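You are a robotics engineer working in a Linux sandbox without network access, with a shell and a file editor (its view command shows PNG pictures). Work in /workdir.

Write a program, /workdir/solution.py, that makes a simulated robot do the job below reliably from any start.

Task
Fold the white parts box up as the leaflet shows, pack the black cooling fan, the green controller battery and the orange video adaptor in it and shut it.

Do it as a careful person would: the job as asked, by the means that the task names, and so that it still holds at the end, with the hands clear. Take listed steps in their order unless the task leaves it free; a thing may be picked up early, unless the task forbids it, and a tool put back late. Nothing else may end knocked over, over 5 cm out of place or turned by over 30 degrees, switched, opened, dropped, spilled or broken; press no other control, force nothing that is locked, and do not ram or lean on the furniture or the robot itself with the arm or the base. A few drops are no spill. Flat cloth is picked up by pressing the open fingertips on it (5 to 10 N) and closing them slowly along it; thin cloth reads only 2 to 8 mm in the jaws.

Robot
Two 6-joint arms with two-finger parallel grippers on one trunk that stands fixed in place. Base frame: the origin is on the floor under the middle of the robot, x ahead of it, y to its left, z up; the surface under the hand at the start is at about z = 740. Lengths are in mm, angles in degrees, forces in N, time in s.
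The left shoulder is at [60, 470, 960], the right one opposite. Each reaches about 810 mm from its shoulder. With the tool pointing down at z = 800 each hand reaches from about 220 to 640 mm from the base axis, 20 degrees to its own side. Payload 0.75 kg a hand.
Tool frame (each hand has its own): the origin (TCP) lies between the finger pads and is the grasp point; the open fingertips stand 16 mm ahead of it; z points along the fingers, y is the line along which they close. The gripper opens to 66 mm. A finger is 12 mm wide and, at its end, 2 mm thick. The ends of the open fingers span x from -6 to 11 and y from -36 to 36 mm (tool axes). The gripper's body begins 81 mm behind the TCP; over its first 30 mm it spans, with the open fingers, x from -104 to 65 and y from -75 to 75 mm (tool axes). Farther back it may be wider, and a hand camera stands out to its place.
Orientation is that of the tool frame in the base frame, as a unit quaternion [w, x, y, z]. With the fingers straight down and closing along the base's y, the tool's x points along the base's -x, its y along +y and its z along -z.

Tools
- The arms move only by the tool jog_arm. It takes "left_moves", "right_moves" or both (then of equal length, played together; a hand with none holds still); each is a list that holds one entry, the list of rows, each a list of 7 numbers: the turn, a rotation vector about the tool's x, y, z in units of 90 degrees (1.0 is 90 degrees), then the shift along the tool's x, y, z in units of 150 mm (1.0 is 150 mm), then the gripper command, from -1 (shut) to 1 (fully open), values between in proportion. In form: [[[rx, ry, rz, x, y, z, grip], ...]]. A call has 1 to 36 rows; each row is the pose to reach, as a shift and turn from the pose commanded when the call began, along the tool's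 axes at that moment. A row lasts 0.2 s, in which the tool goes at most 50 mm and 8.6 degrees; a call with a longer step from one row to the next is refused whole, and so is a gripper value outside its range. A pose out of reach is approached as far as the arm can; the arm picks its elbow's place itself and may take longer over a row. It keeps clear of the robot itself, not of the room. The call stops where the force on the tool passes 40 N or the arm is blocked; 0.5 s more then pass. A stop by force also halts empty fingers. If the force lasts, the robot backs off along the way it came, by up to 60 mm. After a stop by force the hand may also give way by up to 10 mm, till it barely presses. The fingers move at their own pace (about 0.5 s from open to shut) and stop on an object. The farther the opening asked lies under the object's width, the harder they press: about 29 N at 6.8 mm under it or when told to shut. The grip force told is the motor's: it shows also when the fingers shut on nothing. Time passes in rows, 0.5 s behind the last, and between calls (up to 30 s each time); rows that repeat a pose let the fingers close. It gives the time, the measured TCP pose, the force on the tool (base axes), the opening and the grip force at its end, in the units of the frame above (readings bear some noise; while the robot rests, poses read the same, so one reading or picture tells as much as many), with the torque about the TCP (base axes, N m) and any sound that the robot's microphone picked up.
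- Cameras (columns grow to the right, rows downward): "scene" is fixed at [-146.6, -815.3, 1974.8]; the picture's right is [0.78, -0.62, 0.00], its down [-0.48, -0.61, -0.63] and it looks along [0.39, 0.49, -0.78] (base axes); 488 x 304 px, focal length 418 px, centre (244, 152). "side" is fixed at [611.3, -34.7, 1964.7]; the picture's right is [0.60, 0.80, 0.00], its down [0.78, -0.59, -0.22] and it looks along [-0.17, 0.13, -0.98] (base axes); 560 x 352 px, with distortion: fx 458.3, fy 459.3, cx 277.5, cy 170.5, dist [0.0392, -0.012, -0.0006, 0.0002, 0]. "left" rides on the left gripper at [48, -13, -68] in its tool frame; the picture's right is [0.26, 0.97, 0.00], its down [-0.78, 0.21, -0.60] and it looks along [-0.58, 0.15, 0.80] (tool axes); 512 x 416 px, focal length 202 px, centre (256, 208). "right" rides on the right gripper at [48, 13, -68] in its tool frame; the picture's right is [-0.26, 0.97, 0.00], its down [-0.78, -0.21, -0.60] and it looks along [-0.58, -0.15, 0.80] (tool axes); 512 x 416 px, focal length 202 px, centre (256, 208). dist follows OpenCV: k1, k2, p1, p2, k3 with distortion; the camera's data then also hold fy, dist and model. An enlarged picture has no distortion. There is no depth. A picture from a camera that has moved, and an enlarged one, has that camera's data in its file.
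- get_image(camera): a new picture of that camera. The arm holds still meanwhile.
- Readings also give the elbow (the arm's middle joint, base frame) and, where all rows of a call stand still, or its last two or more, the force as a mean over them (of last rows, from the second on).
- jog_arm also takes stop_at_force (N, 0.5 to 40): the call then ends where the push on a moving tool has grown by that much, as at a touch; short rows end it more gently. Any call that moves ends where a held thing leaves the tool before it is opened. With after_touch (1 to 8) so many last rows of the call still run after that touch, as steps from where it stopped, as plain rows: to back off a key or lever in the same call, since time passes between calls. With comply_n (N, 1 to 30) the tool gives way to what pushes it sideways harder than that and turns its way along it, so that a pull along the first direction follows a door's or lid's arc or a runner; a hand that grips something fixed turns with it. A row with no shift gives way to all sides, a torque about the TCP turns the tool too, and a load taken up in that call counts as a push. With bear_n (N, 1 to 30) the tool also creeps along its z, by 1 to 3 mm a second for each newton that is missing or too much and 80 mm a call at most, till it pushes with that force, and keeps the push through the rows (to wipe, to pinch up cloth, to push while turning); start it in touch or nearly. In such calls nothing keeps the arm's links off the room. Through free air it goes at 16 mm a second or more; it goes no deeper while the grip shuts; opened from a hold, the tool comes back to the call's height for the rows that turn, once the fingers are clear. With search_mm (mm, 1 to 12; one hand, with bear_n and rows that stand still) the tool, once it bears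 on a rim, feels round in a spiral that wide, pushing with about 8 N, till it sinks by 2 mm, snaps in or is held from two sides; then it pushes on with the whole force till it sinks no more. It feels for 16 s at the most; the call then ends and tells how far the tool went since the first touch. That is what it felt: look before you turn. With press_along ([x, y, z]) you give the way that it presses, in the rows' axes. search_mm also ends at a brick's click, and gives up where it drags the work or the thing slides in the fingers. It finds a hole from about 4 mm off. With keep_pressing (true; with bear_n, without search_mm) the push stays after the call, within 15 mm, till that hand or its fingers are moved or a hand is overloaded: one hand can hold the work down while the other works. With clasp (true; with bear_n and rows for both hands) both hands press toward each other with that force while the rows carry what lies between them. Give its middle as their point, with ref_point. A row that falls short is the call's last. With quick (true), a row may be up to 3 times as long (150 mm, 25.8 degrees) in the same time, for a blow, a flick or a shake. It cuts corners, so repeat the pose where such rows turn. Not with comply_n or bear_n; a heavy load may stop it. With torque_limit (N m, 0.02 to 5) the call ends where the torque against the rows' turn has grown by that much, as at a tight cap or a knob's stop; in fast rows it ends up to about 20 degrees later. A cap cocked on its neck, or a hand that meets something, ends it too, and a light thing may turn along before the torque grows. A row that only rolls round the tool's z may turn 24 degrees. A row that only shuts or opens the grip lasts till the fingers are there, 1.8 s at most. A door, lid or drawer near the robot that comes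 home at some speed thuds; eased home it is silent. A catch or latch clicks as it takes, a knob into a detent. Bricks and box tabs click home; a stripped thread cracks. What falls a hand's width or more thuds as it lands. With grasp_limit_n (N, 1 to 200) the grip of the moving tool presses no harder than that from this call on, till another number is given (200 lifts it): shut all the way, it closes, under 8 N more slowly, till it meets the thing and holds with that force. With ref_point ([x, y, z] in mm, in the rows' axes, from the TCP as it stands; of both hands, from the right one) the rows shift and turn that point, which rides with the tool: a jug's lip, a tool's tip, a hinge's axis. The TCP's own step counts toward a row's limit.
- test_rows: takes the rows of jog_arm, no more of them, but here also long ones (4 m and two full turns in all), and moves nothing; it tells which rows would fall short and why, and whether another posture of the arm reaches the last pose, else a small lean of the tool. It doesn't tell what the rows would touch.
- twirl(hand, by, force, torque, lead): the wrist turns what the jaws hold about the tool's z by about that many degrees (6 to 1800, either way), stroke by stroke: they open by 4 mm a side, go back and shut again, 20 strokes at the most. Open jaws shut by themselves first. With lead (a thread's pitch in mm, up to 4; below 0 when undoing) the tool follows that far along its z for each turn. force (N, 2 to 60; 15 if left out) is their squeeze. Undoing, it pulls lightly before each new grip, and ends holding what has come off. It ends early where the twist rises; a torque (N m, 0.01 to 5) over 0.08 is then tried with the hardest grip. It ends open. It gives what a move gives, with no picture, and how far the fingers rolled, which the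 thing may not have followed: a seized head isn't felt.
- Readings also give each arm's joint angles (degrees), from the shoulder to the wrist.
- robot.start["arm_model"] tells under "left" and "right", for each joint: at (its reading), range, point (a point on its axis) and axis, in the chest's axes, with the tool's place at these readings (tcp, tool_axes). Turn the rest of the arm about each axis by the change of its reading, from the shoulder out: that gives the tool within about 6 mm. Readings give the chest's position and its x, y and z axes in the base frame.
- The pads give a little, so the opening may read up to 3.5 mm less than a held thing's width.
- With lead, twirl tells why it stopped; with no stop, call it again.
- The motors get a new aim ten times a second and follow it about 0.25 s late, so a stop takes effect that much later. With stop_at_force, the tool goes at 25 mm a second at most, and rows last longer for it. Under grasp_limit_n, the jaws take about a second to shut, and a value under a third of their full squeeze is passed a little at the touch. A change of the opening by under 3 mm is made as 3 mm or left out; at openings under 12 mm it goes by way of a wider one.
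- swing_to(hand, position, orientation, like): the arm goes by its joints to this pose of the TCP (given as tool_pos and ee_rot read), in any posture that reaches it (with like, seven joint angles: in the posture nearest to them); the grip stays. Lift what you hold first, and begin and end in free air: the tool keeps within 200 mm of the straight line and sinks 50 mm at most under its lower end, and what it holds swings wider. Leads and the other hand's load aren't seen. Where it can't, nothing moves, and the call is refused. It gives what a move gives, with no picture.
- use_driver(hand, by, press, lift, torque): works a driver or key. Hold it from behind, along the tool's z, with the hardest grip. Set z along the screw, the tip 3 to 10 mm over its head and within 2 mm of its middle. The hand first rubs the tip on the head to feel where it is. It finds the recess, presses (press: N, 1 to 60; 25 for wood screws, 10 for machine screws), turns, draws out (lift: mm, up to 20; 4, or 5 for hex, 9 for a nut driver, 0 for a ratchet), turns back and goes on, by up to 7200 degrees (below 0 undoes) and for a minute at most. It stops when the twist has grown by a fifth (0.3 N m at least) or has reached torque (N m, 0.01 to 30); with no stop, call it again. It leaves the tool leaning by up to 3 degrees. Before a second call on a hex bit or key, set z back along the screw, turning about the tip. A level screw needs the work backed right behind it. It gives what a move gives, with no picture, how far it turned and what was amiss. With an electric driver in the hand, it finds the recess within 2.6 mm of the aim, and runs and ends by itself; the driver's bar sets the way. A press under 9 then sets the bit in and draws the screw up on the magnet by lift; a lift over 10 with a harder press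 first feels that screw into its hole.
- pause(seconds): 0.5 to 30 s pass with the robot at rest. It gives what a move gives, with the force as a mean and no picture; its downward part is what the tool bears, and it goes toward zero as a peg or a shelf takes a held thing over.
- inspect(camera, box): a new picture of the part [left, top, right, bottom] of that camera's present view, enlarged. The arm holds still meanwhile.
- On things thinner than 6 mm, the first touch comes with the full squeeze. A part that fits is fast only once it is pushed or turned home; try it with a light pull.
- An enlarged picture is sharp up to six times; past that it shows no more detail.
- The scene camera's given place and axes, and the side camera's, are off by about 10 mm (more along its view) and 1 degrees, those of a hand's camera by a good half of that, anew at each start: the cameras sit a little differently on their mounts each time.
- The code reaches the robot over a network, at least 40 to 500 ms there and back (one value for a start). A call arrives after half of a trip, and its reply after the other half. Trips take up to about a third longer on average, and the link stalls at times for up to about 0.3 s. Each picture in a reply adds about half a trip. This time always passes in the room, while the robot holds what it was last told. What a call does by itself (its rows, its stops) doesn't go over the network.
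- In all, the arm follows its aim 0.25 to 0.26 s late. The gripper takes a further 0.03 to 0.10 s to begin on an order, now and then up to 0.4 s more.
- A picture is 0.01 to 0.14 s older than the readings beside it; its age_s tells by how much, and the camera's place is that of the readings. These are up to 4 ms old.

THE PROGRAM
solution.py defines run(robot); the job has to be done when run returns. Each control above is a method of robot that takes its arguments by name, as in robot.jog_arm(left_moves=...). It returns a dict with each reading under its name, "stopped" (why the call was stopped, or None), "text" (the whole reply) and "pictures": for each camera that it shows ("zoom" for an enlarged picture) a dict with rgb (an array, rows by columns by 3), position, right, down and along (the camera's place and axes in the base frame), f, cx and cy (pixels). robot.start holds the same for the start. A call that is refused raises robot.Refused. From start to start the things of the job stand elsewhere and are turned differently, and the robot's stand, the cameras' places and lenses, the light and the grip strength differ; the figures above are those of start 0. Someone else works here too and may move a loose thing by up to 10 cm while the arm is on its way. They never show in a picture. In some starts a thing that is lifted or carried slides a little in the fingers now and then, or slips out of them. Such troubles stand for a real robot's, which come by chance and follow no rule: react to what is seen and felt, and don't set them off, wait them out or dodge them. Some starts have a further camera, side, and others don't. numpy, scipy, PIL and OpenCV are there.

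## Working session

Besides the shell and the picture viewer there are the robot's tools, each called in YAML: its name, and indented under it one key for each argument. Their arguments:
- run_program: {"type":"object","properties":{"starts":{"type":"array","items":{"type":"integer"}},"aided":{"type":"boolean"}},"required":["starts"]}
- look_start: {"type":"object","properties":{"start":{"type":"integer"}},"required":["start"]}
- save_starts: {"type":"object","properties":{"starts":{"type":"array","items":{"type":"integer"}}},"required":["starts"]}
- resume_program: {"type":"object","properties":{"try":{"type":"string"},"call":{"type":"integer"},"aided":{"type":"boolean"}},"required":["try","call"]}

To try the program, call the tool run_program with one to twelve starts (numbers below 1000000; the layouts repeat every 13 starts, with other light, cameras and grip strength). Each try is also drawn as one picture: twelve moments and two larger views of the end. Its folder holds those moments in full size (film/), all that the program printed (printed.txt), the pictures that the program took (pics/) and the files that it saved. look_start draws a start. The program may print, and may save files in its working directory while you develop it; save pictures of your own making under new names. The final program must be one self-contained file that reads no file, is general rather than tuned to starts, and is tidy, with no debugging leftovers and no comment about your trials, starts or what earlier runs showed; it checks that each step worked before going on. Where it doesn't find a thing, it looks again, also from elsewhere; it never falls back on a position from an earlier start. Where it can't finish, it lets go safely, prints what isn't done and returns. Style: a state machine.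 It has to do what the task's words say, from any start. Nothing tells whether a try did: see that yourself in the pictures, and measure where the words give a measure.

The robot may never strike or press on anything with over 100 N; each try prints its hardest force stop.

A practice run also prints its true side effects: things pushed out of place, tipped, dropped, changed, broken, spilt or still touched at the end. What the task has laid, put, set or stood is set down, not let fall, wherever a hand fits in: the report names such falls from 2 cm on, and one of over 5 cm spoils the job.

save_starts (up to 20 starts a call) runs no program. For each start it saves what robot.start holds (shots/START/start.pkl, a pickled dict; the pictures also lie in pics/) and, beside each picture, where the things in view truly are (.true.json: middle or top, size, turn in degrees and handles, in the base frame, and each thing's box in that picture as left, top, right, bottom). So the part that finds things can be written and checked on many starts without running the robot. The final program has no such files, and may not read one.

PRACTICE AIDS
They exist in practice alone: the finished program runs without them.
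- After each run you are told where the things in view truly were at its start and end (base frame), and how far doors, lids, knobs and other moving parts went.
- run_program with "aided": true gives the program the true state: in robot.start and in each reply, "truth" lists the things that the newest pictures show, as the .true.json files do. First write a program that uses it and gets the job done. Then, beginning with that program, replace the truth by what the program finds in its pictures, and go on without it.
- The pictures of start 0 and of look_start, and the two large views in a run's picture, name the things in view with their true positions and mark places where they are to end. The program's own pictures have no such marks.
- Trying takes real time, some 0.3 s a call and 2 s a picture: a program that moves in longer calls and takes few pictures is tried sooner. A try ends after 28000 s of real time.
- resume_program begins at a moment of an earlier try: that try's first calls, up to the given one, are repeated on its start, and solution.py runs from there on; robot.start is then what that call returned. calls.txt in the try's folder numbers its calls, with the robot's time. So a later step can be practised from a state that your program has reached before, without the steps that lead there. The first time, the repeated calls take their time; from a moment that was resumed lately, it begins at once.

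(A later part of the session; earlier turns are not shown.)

```bash
cd /workdir; ls; wc -l src/*.py; cp -r src old/src_097; cat tmp/s.sh; ls tries 2>/dev/null | tail -20
```

```text
__pycache__
cal
dev
old
pics
runs
shots
solution.py
src
start0
tmp
   160 src/a_geom.py
   206 src/b_box.py
   338 src/c_vision.py
   301 src/d_arm.py
    84 src/d_look.py
   122 src/e_calib.py
   255 src/f_stage.py
   223 src/g_fold.py
    65 src/h_ears.py
   201 src/i_front.py
   132 src/j_lid.py
   181 src/k_pack.py
   178 src/m_main.py
   117 src/x_dev.py
  2563 total
#!/bin/bash
# s.sh run start from to [extra exclude pattern]: log between these times, shortened
cd /workdir; awk -v a=$3 -v b=$4 '{ if ($1 ~ /^[0-9]+s$/) t=$1+0; if (t>=a && t<=b) print }' runs/$1_start$2/log.txt | grep -v -E "STATE|A inside|released|nudged|planned|drawn|level|items|closed|left the tool|${5:-zzzz}" | sed -e 's/  */ /g; s/\[ /[/g; s/front ear/fe/g; s/back ear/be/g; s/, 74[012]\]/]/; s/REJECTED/REJ/' | cut -c1-${W:-170}
```

```bash
cd /workdir; cat src/m_main.py
```

```text
# ---------------------------------------------------------------- the job

# Card springs back, so each crease is folded well past where it has to rest.
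# name: the least angle at rest, the angle that it is folded to, the most that the hand leans for that
FOLDS = {
    'side+': (82, 155, CRANK), 'side-': (82, 155, CRANK),
    'front ear+': (74, 146, None), 'front ear-': (74, 146, None),
    'back ear+': (80, 147, None), 'back ear-': (80, 147, None),
    'inner': (76, 146, CRANK), 'front': (45, 93, 34),
    'wing+': (84, 148, CRANK), 'wing-': (84, 148, CRANK), 'flap': (50, 105, 24),
}
EARS = ('back ear+', 'front ear+', 'front ear-', 'back ear-')
MOST_MISHAPS = 14


class Job:
    """The state machine. Each state checks its part of the job, takes one step if that is not done, and gives the
    state that comes next."""

    def __init__(self, robot):
        self.rig, self.state, self.mishaps = Rig(robot), self.calibrate, 0
        self.tries, self.whole_folds, self.unsettled = collections.Counter(), collections.Counter(), False

    def count(self, what, most):
        self.tries[what] += 1
        if self.tries[what] > most:
            raise Hopeless(f'{what} did not work in {most} tries')

    def crease(self, *names):
        """Takes one step at one of these creases; tells whether they all rest as they should."""
        rig = self.rig
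        names = [name for name in names if rig.box.folded(name) < FOLDS[name][0] - 2 * self.whole_folds[name]]
        if not names:
            return True
        jobs = {name: (ear_job if name in EARS else flap_job)(rig, name) for name in names}
        if not any(ways_here(rig, job, 3) for job in jobs.values()):
            stage(rig, [[way for part, in jobs.values() for way in part]], jobs.values())
        name = max(names, key=lambda name: (bool(ways_here(rig, jobs[name], 3)), bool(ways_here(rig, jobs[name])),
                                            rig.box.folded(name)))
        (_, goal, lean), later = FOLDS[name], [jobs[other] for other in names if other != name]
        self.count(f'folding the {name}', 14)
        if name in EARS:
            tuck_ear(rig, name, goal + min(2, self.whole_folds[name]), later)
            self.whole_folds[name] += rig.box.folded(name) > 50
        else:
            self.whole_folds[name] += fold_flap(rig, name, goal + 3 * min(2, self.whole_folds[name]), lean, later)
        return False

    def calibrate(self):
        """getting its bearings"""
        self.count('finding the flat box', 3)
        calibrate(self.rig)
        return self.find_things

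    def find_things(self):
        """finding the things to pack"""
        for name in THINGS:
            if name not in self.rig.items:
                self.count(f'finding the {name}', 3)
                find_thing(self.rig, name)
        return self.gather

    def gather(self):
        """bringing the things within reach"""
        for item in sorted(self.rig.items.values(), key=lambda item: item.middle[1]):
            if not any(grip.lean <= MOST_LEAN for grip, _ in grips(self.rig, item, [self.rig.right])):
                self.count(f'moving the {item.name}', 5)
                clear_away(self.rig, item.name)
                return self.gather
        return self.fold_sides

    def fold_sides(self):
        """folding the sides up"""
        return self.tuck_ears if self.crease(*SIDES) else self.fold_sides

    def tuck_ears(self):
        """folding the ears in"""
        return self.crease_inner if self.crease(*EARS) else self.tuck_ears

    def crease_inner(self):
        """creasing the inner wall"""
        return self.fold_front if self.rig.box.angle['front'] > 10 or self.crease('inner') else self.crease_inner

    def fold_front(self):
        """folding the front wall up"""
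        return self.roll_in if self.crease('front') else self.fold_front

    def roll_in(self):
        """rolling the inner wall in"""
        if self.rig.box.folded('inner') > 165 and (self.rig.clicks >= 2 or self.tries['rolling the wall in'] > 2):
            return self.fold_lid_flaps
        self.count('rolling the wall in', 6)
        roll_wall(self.rig)
        return self.roll_in

    def fold_lid_flaps(self):
        """folding the lid's wings and flap in"""
        done = self.crease('back ear+', 'back ear-') and self.crease('wing+', 'wing-') and self.crease('flap')
        return self.raise_back if done else self.fold_lid_flaps

    def raise_back(self):
        """folding the back wall up"""
        if self.rig.box.angle['back'] > 28:
            return self.pack
        self.count('raising the back wall', 5)
        raise_back(self.rig, [pack_job(self.rig), shut_job(self.rig)])
        return self.raise_back

    def pack(self):
        """packing the things"""
        rig = self.rig
        waiting = [item for item in rig.items.values() if not in_its_place(item, rig.box)
                   and not (item.inside(rig.box) and self.tries[f'packing the {item.name}'] > 2)]
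        if not waiting:
            return self.shut
        item = min(waiting, key=lambda item: (not item.inside(rig.box), list(THINGS).index(item.name)))
        self.count(f'packing the {item.name}', 8)
        stage(rig, pack_job(rig), [shut_job(rig)])
        pack(rig, item.name)
        return self.pack

    def shut(self):
        """shutting the lid"""
        if lid_turn(self.rig.box) > 175:
            return None
        self.count('shutting the lid', 4)
        shut_lid(self.rig)
        return self.shut

    def settle(self):
        """Lets go, takes the hands away, and looks at what has become of the box."""
        rig = self.rig
        withdraw(rig)
        if self.state == self.roll_in and rig.clicks >= 2:
            rig.box, rig.doubts = rig.box.rolled(), {}
        if self.state not in (self.calibrate, self.find_things):
            arm = rig.left if rig.box.middle[1] > 0 else rig.right
            rig.park(rig.other(arm))
            survey(rig, arm)

    def step(self):
        try:
            if self.unsettled:
                self.settle()
                self.unsettled = False
            self.state = self.state()
        except Hopeless:
            raise
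        except Failed as failure:
            self.rig.note('MISHAP', failure)
            self.unsettled, self.mishaps = True, self.mishaps + 1
            if self.mishaps > MOST_MISHAPS:
                raise Hopeless(failure)


def withdraw(rig):
    """Opens and lifts the hands that are down at their work; one that holds the box down goes last."""
    for arm in sorted(rig.arms, key=lambda arm: bool(np.any(arm.push)) and arm.grip == 0):
        if arm.at()[2] < TABLE + 75 or np.any(arm.push):
            rig.restate(arm)
            arm.stay()
            path = Path(arm).to(grip=arm.opening + 14).wait(0.6).by(Z * 25 - arm.axes[:, 2] * 15, grip=OPEN, speed=40)
            rig.play(path.by(Z * 50, speed=80), grasp_limit_n=200)


def run(robot):
    job = Job(robot)
    try:
        while job.state:
            job.step()
    except Hopeless as reason:
        print(f'Not done: stopped while {job.state.__doc__}: {reason}')
    with contextlib.suppress(Failed):
        withdraw(job.rig)
        for arm in job.rig.arms:
            job.rig.park(arm)
```

```bash
cd /workdir; cat src/f_stage.py src/g_fold.py src/h_ears.py
```

```text
# ---------------------------------------------------------------- bringing the box within reach

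STRETCH = 555.0     # with its wrist farther out than this, an arm is too straight to work well
FULL_STRETCH = 572.0
CELL = vec(15, 15, 5)
LATTICE = np.stack(np.meshgrid(np.arange(240, 616, 15.0), np.arange(-105, 466, 15.0), np.arange(0, 360, 5.0),
                               indexing='ij'), -1)

# One way to do a part of a job: the arm, how it goes about it, and its poses in the box's axes. Where both arms work,
# side is the way, in those axes, that has to point to this arm's side. A job lists the ways for each of its parts.
Way = collections.namedtuple('Way', 'arm how poses side stretch', defaults=[None, STRETCH])


def in_box_axes(steps):
    return [(tip - Z * TABLE, axes) for tip, axes, *_ in steps]


def feasible(rig, way, places):
    """For each place (x, y, yaw) of the box: whether the arm can go through the poses."""
    arm, turns = way.arm, Rotation.from_euler('z', places[:, 2:], degrees=True).as_matrix()
    middles, live, last = np.c_[places[:, :2], np.full(len(places), TABLE)], np.arange(len(places)), None
    if way.side is not None:
        live = live[(turns @ way.side)[:, 1] * arm.side > 0.7]
    for tip, axes in way.poses:
        if not len(live):
            break
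        tips, R = middles[live] + turns[live] @ tip, turns[live] @ axes
        tools = tips - R @ TIP
        q = arm.true.estimate(tools, R, way.stretch - rig.caution / 3)
        good = (arm.true.margin(q) > 5) & (q[:, 4] > 14) & (np.abs(q[:, 5]) < 162)
        good &= ((tips[:, 1] < TABLE_END - 30) | (tip[2] > 15)) & (tips[:, 0] < rig.far_limit + 5)
        good &= rig.room_gap(arm, tools, R) > 6 + rig.caution
        if last is not None:
            good &= np.abs(q - last).max(1) < 100
        live, last = live[good], q[good]
    return np.isin(np.arange(len(places)), live)


def suits(rig, job, among):
    """Those of these places on the lattice at which the job can be done."""
    for part in job:
        done = np.zeros_like(among)
        for way in part:
            left = among & ~done
            if left.any():
                done[left] = feasible(rig, way, LATTICE[left])
        among = done
    return among


def footprint(box, job=()):
    """The outline, in its own axes, of the box and of the room that the fingers need for the job."""
    tips = [tip[:2] + 36 * rot(Z, angle)[:2, 0] for part in job for tip, _ in part[0].poses if tip[2] < 40
            for angle in range(0, 360, 90)]
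    return cv2.convexHull(np.float32([*box.placed(0, 0, 0).spheres()[:, :2], *tips]))[:, 0]


def distance_to(item, outline, places):
    """For each place of the box: how far the thing's middle lies outside that outline."""
    (x, y), yaw = np.moveaxis(item.middle[:2] - places[..., :2], -1, 0), places[..., 2]
    normals, extents = convex(outline)
    return (np.stack([x * cos(yaw) + y * sin(yaw), y * cos(yaw) - x * sin(yaw)], -1) @ normals.T - extents).max(-1)


def on_free_table(rig):
    """The places on the lattice at which the box lies clear of the stand and of what stands round the work place."""
    def extent(places):
        (u, v), yaw = footprint(rig.box).T, places[..., 2:]
        x, y = places[..., :1] + u * cos(yaw) - v * sin(yaw), places[..., 1:2] + u * sin(yaw) + v * cos(yaw)
        return np.stack([-x.min(-1), x.max(-1), -y.min(-1), places[..., 1]], -1)

    limits = np.maximum((-STAND_FRONT - 10, max(rig.far_limit - 5, 650), 190, TABLE_END - 80), extent(rig.box.place) + 2)
    return (extent(LATTICE) <= limits).all(-1)


def cell(places):
    index = np.round((places - LATTICE[0, 0, 0]) / CELL).astype(int)
    index[..., 2] %= LATTICE.shape[2]
    return tuple(np.moveaxis(np.clip(index, 0, np.array(LATTICE.shape[:3]) - 1), -1, 0))


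def shrunk(mask, axes=(0, 1, 2)):
    return np.all([np.roll(mask, step, axis) for axis in axes for step in (-1, 1)], 0) & mask


def spread_costs(costs, moves):
    """For each place on the lattice: the least sum of the way to another place and the cost there.
    moves: for each step (axis, sign) on the lattice, the places from which it can be taken."""
    before = None
    while not np.array_equal(costs, before):
        before = costs
        for (axis, sign), able in moves.items():
            costs = np.where(able, np.minimum(costs, np.roll(costs, -sign, axis) + (15, 15, 10)[axis]), costs)
    return costs


def clear_of_box(box, arm, tip, axes):
    """Whether the gripper's body keeps clear of the box."""
    body = hand_spheres(arm.side, 40)[10:]
    return gap(np.c_[tip + (body[:, :3] - TIP) @ axes.T, body[:, 3]], box.spheres()) > 0


def holds(rig):
    """The ways to slide the box: pinching a wall that stands (how is None), or else pushing at an edge (how is the
    way of the push)."""
    box, found = rig.box.placed(0, 0, 0), []
    frames = box.frames()
    for (name, u), v, hand in itertools.product((('side+', 111), ('side-', -111)), (0, -35, 35), (1, -1)):
        if 45 < box.angle[name] < 115:
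            found.append((None, frames[name][0] @ (u, v, CARD / 2) + frames[name][1], frame(-Z, X * hand)))
    edges = (('side+', (131, 44), X), ('side-', (-131, 44), -X), ('flap', (0, 301), Y), ('inner', (0, -171), -Y))
    for (name, point, out), lean, hand in itertools.product(edges * (not found), (0, -20, 20, -40, 40), (1, -1)):
        rim = frames[name][0] @ (*point, CARD) + frames[name][1] - Z * TABLE
        tip = rim * (1, 1, 0) + out * (5 + rim[2] * np.tan(np.radians(max(lean + 15, 0)))) + Z * 5 * sin(abs(lean))
        found.append((-out, tip + Z * TABLE, frame(out * sin(lean) - Z * cos(lean), np.cross(Z, out) * hand)))
    return [Way(arm, how, in_box_axes([(tip, axes), (tip + Z * 50, axes)]), None, STRETCH if how is None else FULL_STRETCH - 6)
            for how, tip, axes in found for arm in rig.arms if clear_of_box(box, arm, tip, axes)]


def skim(rig, arm, end):
    """Feels for the table, and takes the fingertips to that place just over it, so that they do not drag."""
    rig.go(arm, push=-7 * Z, rows=2)
    start = arm.goal() + Z * np.clip((arm.at() - arm.goal())[2] + 1.2, -2, 5)
    rig.go(arm, start, push=np.zeros(3), rows=2)
    for place in np.linspace(start, vec(*end[:2], start[2]), 2 + int(np.linalg.norm(end - start) / 12))[1:]:
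        arm.trim = arm.trim + 0.6 * (arm.goal_q - arm.q)
        rig.go(arm, place, speed=35)
    rig.insist(arm, 3, 25)


def slide_box(rig, hold, place):
    arm, (tip, axes), start, end = hold.arm, hold.poses[0], rig.box, rig.box.placed(*place)
    rig.park(rig.other(arm))
    if hold.how is None:
        hover(rig, arm, start.at(*tip) + Z * 50, start.axes @ axes)
        rig.play(Path(arm).to(grip=38).to(rig.box.at(*tip), speed=80).to(grip=0, rows=2).wait(0.4).by(Z * 2), grasp_limit_n=200)
        path = Path(arm).to(end.at(*tip) + Z * 2, end.axes @ axes, speed=70, turn=15).wait(0.2)
        path.to(end.at(*tip), grip=30, rows=3).wait(0.4)
        rig.doubts = {name: (end.angle[name] - 4, 92) for name in ('side+', 'side-') if tip[0] * PANELS[name][1][0] > 0}
    else:
        behind = start.at(*tip - 10 * hold.how)
        hover(rig, arm, behind + Z * 50, start.axes @ axes)
        rig.play(Path(arm).to(grip=54).to(behind + Z * 5, speed=80).to(behind, speed=25))
        skim(rig, arm, end.at(*tip + 3 * hold.how))
        path = Path(arm).by(end.axes @ hold.how * -8, rows=2)
    for item in rig.items.values():
        if item.inside(start):
            item.middle, item.yaw = end.at(*start.local(item.middle)), item.yaw + end.yaw - start.yaw
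    rig.box = end
    rig.play(path.by(Z * 50))
    survey(rig, arm)


def best_slide(rig, grasps, costs):
    """The straight slide that lowers the cost most, as the hold and the box's new place; or None.
    grasps: each hold with the places on the lattice at which it works."""
    here, slides = rig.box.place, []
    better = costs < costs[cell(here)]
    for hold, works in grasps:
        moves, left = LATTICE[better & works] - here, costs[better & works]
        moves[:, 2] = wrap(moves[:, 2])
        good = np.ones(len(moves), bool)
        if hold.how is not None:
            way = rig.box.axes @ hold.how
            straight = way * np.maximum(moves @ way, 0)[:, None]
            good, moves = (np.abs(moves - straight) <= (9, 9, 2.5)).all(1), straight
        for share in np.linspace(0.05, 1, 20):
            good &= works[cell(here + moves * share)] | (np.abs(moves * share) < CELL).all(1)
        score = left[good] + 0.5 * np.abs(moves[good] * (1, 1, 2)).sum(1)
        slides += [(score[i], hold, moves[good][i]) for i in np.argsort(score)[:5]]
    for _, hold, move in sorted(slides, key=lambda slide: slide[0]):
        if feasible(rig, hold, here + move * np.linspace(0, 1, 13)[:, None]).all():
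            return hold, here + move
    return None


def plan_slide(rig, job, later):
    """What to do next to get the box to where the job can be done with room to spare, and the later ones too if
    that may be: the things to clear away first, and the slide (None if nothing is better than staying)."""
    here, free = rig.box.place, on_free_table(rig)
    near = np.all(np.abs(wrap(LATTICE - here, vec(1e4, 1e4, 360))) <= CELL * (1, 1, 0.5), -1)
    fits = still = suits(rig, job, free)
    roomy = shrunk(fits, (0, 1))
    goals = np.where(fits, 1000 - 450 * roomy - 200 * shrunk(roomy, (0, 1)) - 250 * shrunk(fits) - 100 * shrunk(shrunk(fits)), np.inf)
    for other in later:
        still = suits(rig, other, still)
        goals += 120 * ~still + 120 * ~shrunk(still)
    grasps = [(hold, suits(rig, [[hold]], free | near)) for hold in holds(rig)]
    moves = {(axis, sign): np.any([works for hold, works in grasps if hold.how is None or sign * (rig.box.axes @ hold.how)[axis] > 0.7]
                                  + [np.zeros_like(free)], 0) for axis in range(3) for sign in (-1, 1)}
    loose, sliding, working = loose_items(rig), footprint(rig.box), footprint(rig.box, job)
    passing = {item: near | (distance_to(item, sliding, LATTICE) > min(50, distance_to(item, sliding, here))) for item in loose}
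    staying = {item: distance_to(item, working, LATTICE) > 42 for item in loose}
    best = np.inf, None, None, None
    for count in range(len(loose) + 1):
        for cleared in itertools.combinations(loose, count):
            if goals.min() + 450 * count < best[0]:
                through, at = (np.all([free | near] + [masks[item] for item in loose if item not in cleared], 0)
                               for masks in (passing, staying))
                costs = spread_costs(np.where(at, goals, np.inf), {step: able & through for step, able in moves.items()})
                best = min(best, (costs[cell(here)] + 450 * count, cleared, costs, through), key=lambda plan: plan[0])
    _, cleared, costs, through = best
    if costs is None:
        raise Failed('there is no place for the box where it can be worked on')
    return cleared, best_slide(rig, [(hold, works & through) for hold, works in grasps
                                     if feasible(rig, hold, here[None])[0]], costs)


def loose_items(rig):
    return [item for item in rig.items.values() if not item.inside(rig.box)]


def ways_here(rig, job, slack=0.0):
    """The ways to do the job's parts, if the box lies right for it even when it shifts by that much; else None."""
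    places = rig.box.place + slack * np.array([(0, 0, 0), (1, 0, 0.15), (-1, 0, -0.15), (0, 1, -0.15), (0, -1, 0.15)])
    ways = [next((way for way in part if feasible(rig, way, places).all()), None) for part in job]
    room = all(distance_to(item, footprint(rig.box, job), places).min() > 30 for item in loose_items(rig))
    return ways if room and all(ways) else None


def stage(rig, job, later=()):
    """Slides the box, if need be, to where the job can be done. Gives the way to do each of its parts."""
    for attempt in range(12):
        ways = ways_here(rig, job, 9) or (attempt == 0 and ways_here(rig, job, 3))
        if ways:
            return ways
        cleared, slide = plan_slide(rig, job, later)
        if not (cleared or slide or ways_here(rig, job)):
            cleared = [item for item in loose_items(rig) if distance_to(item, footprint(rig.box), rig.box.place) < 55]
        if cleared:
            clear_away(rig, min(cleared, key=lambda item: item.middle[1]).name)
        elif slide:
            slide_box(rig, *slide)
        else:
            break
    ways = ways_here(rig, job, 3) or ways_here(rig, job)
    if not ways:
        raise Failed('the box cannot be brought to where it can be worked on')
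    return ways


def hover(rig, arm, tip, axes):
    """Takes the hand to that pose over its work, and checks from there where the box lies."""
    rig.reach(arm, tip, axes)
    before = rig.box
    fit = fit_box(rig.view(arm), before, {}, 0, 0)
    if fit.count > 50 and fit.share > 0.66:
        rig.box = before.placed(*fit.box.place)
    else:
        survey(rig, arm)
        if np.abs(rig.box.place - before.place).max() > 6:
            raise Failed('the box has been moved')
        rig.reach(arm, tip, axes)


# ---------------------------------------------------------------- folding at a crease that lies on the table

INNER, OUTER = -1, 1        # the finger toward the middle of the box, and the other one
FLARE = 0.08                # a finger's inner face leans outward by this slope
CRANK = 42.0                # the most that the hand leans over the box
DRAW = 0.25
STEEP = 32.0                # from this angle on, a flap's edge slides up a closing finger
LENGTHS = {'side+': 44.5, 'side-': 44.5, 'wing+': 37.1, 'wing-': 37.1, 'flap': 36.5,
           'front': 45.1, 'top': 6.7, 'inner': 42.6}


class Crease:
    """A crease that lies on the table, as a frame to work in: outward from it, and height. A positive tilt leans the
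    hand over the box."""

    def __init__(self, box, name, hand=1, aside=0.0):
        _, crease, way, _ = PANELS[name]
        self.box, self.name, self.hand = box, name, hand
        self.angle = max(0, box.folded(name))
        self.room = 3.5 if name == 'inner' and self.angle < 50 else 27.0 if self.angle < 50 else 45.0
        self.out = box.axes @ (*way, 0)
        self.origin = box.at(*crease) + np.cross(Z, self.out) * aside

    def at(self, out, height):
        return self.origin + self.out * out + Z * height

    def axes(self, tilt):
        return frame(self.out * sin(tilt) - Z * cos(tilt), self.hand * (self.out * cos(tilt) + Z * sin(tilt)))

    def finger(self, which, opening):
        return TIP + Y * self.hand * which * opening / 2

    def pose(self, which, place, tilt, opening):
        """The hand's pose that has the tip of that finger at the place."""
        return place + self.axes(tilt) @ (TIP - self.finger(which, opening)), self.axes(tilt)

    def profile(self, angle):
        """The outer face of what hangs on the crease, folded by that angle: points (outward, height)."""
        riders = {name: self.box.angle[name] for name in ('top', 'inner') if self.name == 'front'}
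        start, heading, points = vec(0, CARD / 2), 0.0, []
        for name, bend in {self.name: angle, **riders}.items():
            heading += bend
            way, face = vec(cos(heading), sin(heading)), vec(sin(heading), -cos(heading)) * CARD / 2
            points += [start + face + way * length for length in np.linspace(0, LENGTHS[name], 90)]
            start = start + way * LENGTHS[name]
        return np.array(points)

    def seen_by_hand(self, angle, inside, tilt):
        """With the inner fingertip on the card so far inside the crease: for each point of the profile the opening
        at which the outer finger meets it, and how far up that finger."""
        points = self.profile(angle) - (-inside, CARD)
        up = points @ (-sin(tilt), cos(tilt))
        return points @ (cos(tilt), sin(tilt)) - FLARE * np.maximum(up, 0), up

    def opening(self, angle, inside, tilt):
        across, up = self.seen_by_hand(angle, inside, tilt)
        return across[up >= min(0, up.max() - 1)].max()

    def rolling(self, inside, tilt, most):
        """The angles, tilts and openings by which the flap goes up without sliding on the outer finger."""
        across, up = self.seen_by_hand(self.angle, inside, tilt)
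        point, tilts = across.argmax(), np.arange(tilt, most + 0.1, 0.5)
        steps = []
        for angle in np.arange(self.angle, 180, 2.0):
            seen = np.array([self.seen_by_hand(angle, inside, now) for now in tilts])[:, :, point]
            best = np.abs(seen[:, 1] - up[point]).argmin()
            steps.append((angle, tilts[best], seen[best, 0]))
            if best == len(tilts) - 1 or angle - tilts[best] > 70:
                break
        return np.array(steps)


def flap_job(rig, name):
    def poses(hand):
        crease = Crease(Box(0, 0, 0), name, hand)
        steps = ((18, 95, 0, OPEN), (18, 0, -5, OPEN), (18, 0, CRANK / 2, OPEN), (18, 0, CRANK, 55), (27, 0, CRANK, 15))
        return in_box_axes(crease.pose(INNER, crease.at(-inside, height), *rest) for inside, height, *rest in steps)

    return [[Way(arm, hand, poses(hand)) for arm in rig.arms for hand in (1, -1)]]


def heel(tilt):
    """How high a fingertip's inner edge stands when the finger leans on the card by that tilt."""
    return Z * 2.6 * (max(tilt, 0) / 45) ** 2.6


def come_down(rig, arm, crease, out, height, tilt, opening):
    """Brings the outer fingertip down to that place from above the flap."""
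    above = crease.profile(crease.angle)[:, 1].max() + 14
    rig.play(Path(arm).to(*crease.pose(OUTER, crease.at(out, above), tilt, opening), grip=opening)
             .to(*crease.pose(OUTER, crease.at(out, height), tilt, opening), speed=70))


def land_level(rig, arm, crease):
    """Sets the open fingers down, one on the card and one just over the table outside its edge, and levels them by
    touch. Gives the hand's tilt."""
    inner, outer, level = crease.finger(INNER, OPEN), crease.finger(OUTER, OPEN), -np.degrees(CARD / OPEN)
    profile = crease.profile(crease.angle)
    out = profile[:, 0].max() + 4
    come_down(rig, arm, crease, out, 6, level - 2, OPEN)
    if crease.name == 'front':
        out = (profile[:, 0] - FLARE * profile[:, 1]).max()
        rig.go(arm, *crease.pose(OUTER, crease.at(out - 1, 6), level - 2, OPEN), rows=2)
    rig.play(Path(arm).by(-6 * Z, speed=25).to(push=-14 * Z).wait(0.2))
    table = arm.at(outer)[2] - TABLE
    rig.play(Path(arm).to(*crease.pose(OUTER, crease.at(out, table + 2.3), level + 2, OPEN), rows=3).wait(0.2))
    card = arm.at(inner)[2] - TABLE
    tilt = np.degrees((table + 0.2 - card) / OPEN)
    for _ in range(3):
        rig.play(Path(arm).to(*crease.pose(INNER, crease.at(out - OPEN, card), tilt, OPEN), rows=2))
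        gap = arm.at(outer)[2] - arm.at(inner)[2] + card - table
        if abs(gap - 0.15) < 0.2:
            break
        tilt -= np.degrees((gap - 0.15) / OPEN)
    rig.note('level', table, card - CARD, 'gap', gap)
    if crease.name == 'inner':
        opening = LENGTHS['inner'] + crease.room
        tilt *= OPEN / opening
        rig.play(Path(arm).to(grip=OPEN - 8).to(*crease.pose(INNER, crease.at(-crease.room, card), tilt, opening), grip=opening,
                                                 push=-9 * Z, rows=6).wait(0.4))
        rig.log('drawn', arm); rig.slip(arm, crease)
    return tilt


def land(rig, arm, crease):
    """Sets the hand down astride the raised flap, its inner finger on the card. The outer finger nudges the flap
    first, which lines the box up with the hand. Gives how far inside the crease the inner finger stands."""
    profile = crease.profile(crease.angle)
    edge = (profile[:, 0] - FLARE * profile[:, 1]).max() + 0.3
    opening = min(OPEN, edge + crease.room)
    come_down(rig, arm, crease, profile[:, 0].max() + 7, CARD + 3, 0, min(OPEN, opening + 20))
    rig.play(Path(arm).to(*crease.pose(OUTER, crease.at(edge - 4, CARD + 3), 0, opening), grip=opening, rows=4))
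    crease.origin += crease.out * ((arm.at(crease.finger(OUTER, opening)) - crease.origin) @ crease.out - edge)
    rig.log('nudged', arm); rig.slip(arm, crease)
    rig.play(Path(arm).to(*crease.pose(OUTER, crease.at(edge, CARD), 0, opening), rows=2).to(push=-14 * Z))
    rig.play(Path(arm).by(Z * np.clip((arm.at() - arm.goal())[2], -2, 2)))
    return opening - edge


def bearing(crease, tilt):
    """The push on the pinning finger. A leaning finger slips, so the hand then draws the box inward too, and the
    table's friction holds it against the other finger."""
    return -(18 + tilt / 8) * (Z + crease.out * np.clip(tilt / 50, 0, 0.1 if crease.name == 'inner' else DRAW))


def let_go(rig, arm, crease):
    """Lets the flap spring back against the opening hand, and lifts the hand off."""
    first, tilt = arm.opening, np.degrees(np.arcsin(arm.axes[:, 2] @ crease.out))
    pin = arm.at(crease.finger(INNER, first)) - heel(tilt)
    path = Path(arm).to(grip=first).to(*crease.pose(INNER, pin + heel(tilt), tilt, first), push=-8 * Z)
    for share in np.linspace(0, 1, 7)[1:]:
        now, opening = tilt + (min(tilt, 15) - tilt) * share, first + (OPEN - first) * min(1, 1.3 * share)
        path.to(*crease.pose(INNER, pin + heel(now), now, opening), grip=opening)
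    rig.play(path.by(Z * 75, push=np.zeros(3)), grasp_limit_n=200)
    rig.log('released', arm)


def scoop(rig, arm, crease, squeeze, seconds):
    """Lifts a flap that lies low: one finger pins the card, and the other takes the flap's edge up by friction as
    the hand leans over."""
    tilt = 0.0
    if crease.angle < 9:
        tilt = land_level(rig, arm, crease)
    else:
        land(rig, arm, crease)
    pinning = crease.finger(INNER, arm.grip)
    rig.play(Path(arm).to(push=bearing(crease, 0)).to(grip=0), grasp_limit_n=squeeze)
    rig.log('closed', arm)
    if crease.name == 'front':
        crease.box.angle['inner'] = max(crease.box.angle['inner'], 88 - crease.box.angle['top'])
    inside = arm.opening + 1 - crease.opening(crease.angle, 0, -3)
    if inside > 0:
        pin = arm.at(crease.finger(INNER, arm.opening))
        pin[2], path = arm.goal(pinning)[2], Path(arm)
        steps = crease.rolling(inside, tilt, CRANK)
        for now in np.linspace(tilt, steps[-1, 1], int((steps[-1, 1] - tilt) / 4) + 2)[1:]:
            opening = np.interp(now, steps[:, 1], steps[:, 2])
            path.to(*crease.pose(INNER, pin + heel(now), now, opening), push=bearing(crease, now))
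        rig.play(path.wait(seconds))
        rig.note('planned', steps[-1], 'inside', inside); rig.slip(arm, crease)
        rig.log('cranked', arm)
    let_go(rig, arm, crease)


def fold_over(rig, arm, crease, goal, most, seconds):
    """Folds a flap that stands well off the table on to the goal: one finger pins the card, and the other closes on
    the flap while the hand leans over, to that tilt at most."""
    inside = land(rig, arm, crease)
    pin, path = arm.goal(crease.finger(INNER, arm.grip)), Path(arm).to(push=bearing(crease, 0))
    for angle in np.linspace(crease.angle, goal, int((goal - crease.angle) / 5) + 4):
        tilt = np.interp(angle, (max(crease.angle, goal - 55), goal), (0, most))
        opening = crease.opening(angle, inside, tilt)
        path.to(*crease.pose(INNER, pin + heel(tilt), tilt, opening), grip=opening - 1.5, push=bearing(crease, tilt))
    with contextlib.suppress(Stopped):
        rig.play(path.wait(0.6))
    rig.note('planned', goal, 'inside', inside, 'w', opening)
    rig.log('folded', arm); rig.slip(arm, crease)
    rig.pause(seconds)
    let_go(rig, arm, crease)


def fold_flap(rig, name, goal, lean, later):
    """One stroke toward folding a flap so far that it rests where it should; tells whether it went to the goal."""
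    (arm, hand, *_), = stage(rig, flap_job(rig, name), later)
    rig.park(rig.other(arm))
    crease = Crease(rig.box, name, hand)
    hover(rig, arm, crease.at(10, 95), crease.axes(0))
    crease = Crease(rig.box.placed(*rig.box.place), name, hand)
    rig.log(f'--- {name} {arm.name} {hand} at {crease.angle:.0f}')
    whole = crease.angle >= (50 if goal > 110 else STEEP)
    highest = 0.66 * goal + 6 if whole else 76
    rig.doubts = {name: (max(0, crease.angle - 20), highest), **({'inner': rig.box.folded('inner') + vec(-8, 10)} if name == 'front' else {})}
    if crease.angle < STEEP:
        scoop(rig, arm, crease, *((11, 1) if crease.angle < 9 else (8, 4)))
    else:
        fold_over(rig, arm, crease, *((goal, lean, 2) if whole else (105, 24, 1)))
    if name == 'inner':
        rig.box.angle['top'] = 39.0 if whole else crease.angle / 7
    rig.box.fold(name, highest - 18 if crease.angle >= STEEP else crease.angle + 20)
    survey(rig, arm)
    return whole


# ---------------------------------------------------------------- the ears

def finger_corners(side, heights):
    """The corners of one finger's cross-sections, from its tip, in the tool's axes."""
    return np.array([(x, side * y, -s) for s in heights
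                     for x in (-5.2 - 0.324 * s, 5 + 0.213 * s) for y in (FLARE * s, 2 + 0.414 * s)])


def ear_steps(box, name, hand, goal):
    """The hand's poses and openings that sweep an ear in with one finger while the other pins the card. The hand
    leans at first, so that the fingertip pushes, low and far from the crease."""
    side, (u, v), box = PANELS[name][0], np.sign(PANELS[name][1]), box.placed(*box.middle[:2], box.yaw)
    pin, leaning, steps = box.at(30 * u, 101 * v, CARD), box.angle[side], []
    corners = finger_corners(hand, (0, 18, 36))
    for angle in np.linspace(box.angle[name], goal, int((goal - box.angle[name]) / 7) + 2):
        box.angle[name], box.angle[side] = angle, np.interp(angle, (0, 40), (leaning, 88))
        R, t = box.frames()[name]
        outward, lean = unit(R[:, 2] * (-1, -1, 0)), np.interp(angle, (30, 110), (20, 0))
        along = 73.2 + np.interp(angle, (0, 60, 135), (38, 30, 33))
        face = tip = (R @ (92 * u, along * v, 0) + t) * (1, 1, 0) + Z * (pin[2] + 3)
        for _ in range(3):
            across = unit(tip - pin)
            axes = rot(across, -lean * u * v) @ frame(across * across[2] - Z, across * hand)
            sunk = ((face + corners @ axes.T - t) @ R[:, 2]).max()
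            tip = face + outward * sunk / -(outward @ R[:, 2])
        opening = min(np.linalg.norm(tip - pin), OPEN)
        steps.append((pin + across * opening / 2 + Z * 5 * sin(lean), axes, opening))
    return steps


def ear_job(rig, name):
    def poses(hand):
        steps = ear_steps(rig.box.placed(0, 0, 0), name, hand, 146)
        return in_box_axes((tip + Z * lift, axes) for (tip, axes, _), lift in
                           ((steps[0], 80), (steps[0], 0), (steps[len(steps) // 2], 0), (steps[-1], 0), (steps[-1], 60)))

    return [[Way(arm, hand, poses(hand)) for arm in rig.arms for hand in (1, -1)]]


def tuck_ear(rig, name, goal, later):
    """Folds an ear in so far that it rests where it should."""
    (arm, hand, *_), = stage(rig, ear_job(rig, name), later)
    rig.park(rig.other(arm))
    tip, axes, _ = ear_steps(rig.box, name, hand, goal)[0]
    hover(rig, arm, tip + Z * 80, axes)
    rig.log(f'--- {name} {arm.name} {hand} at {rig.box.angle[name]:.0f}')
    (tip, axes, opening), *steps = ear_steps(rig.box, name, hand, goal)
    rig.doubts = {PANELS[name][0]: (58, 92), name: (max(-10, rig.box.angle[name] - 10), 100)}
    aside = tip + axes[:, 1] * hand * 8
    path = Path(arm).to(aside + Z * 55, axes, grip=OPEN).to(aside + Z * 8, speed=70).to(tip + Z * 5, grip=opening + 2, rows=2)
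    path.to(tip, speed=25).to(push=-17 * Z)
    for tip, axes, opening in steps:
        path.to(tip, axes, grip=opening)
    rig.play(path.wait(0.4))
    rig.log('swept', arm)
    rig.pause(2)
    path = Path(arm)
    for tip, axes, opening in reversed(steps[len(steps) * 2 // 5:-1]):
        path.to(tip, axes, grip=opening)
    rig.play(path.by(Z * 60, push=np.zeros(3)))
    rig.log('released', arm)
    rig.box.fold(name, 0.66 * (goal - 20))
    survey(rig, arm)
```

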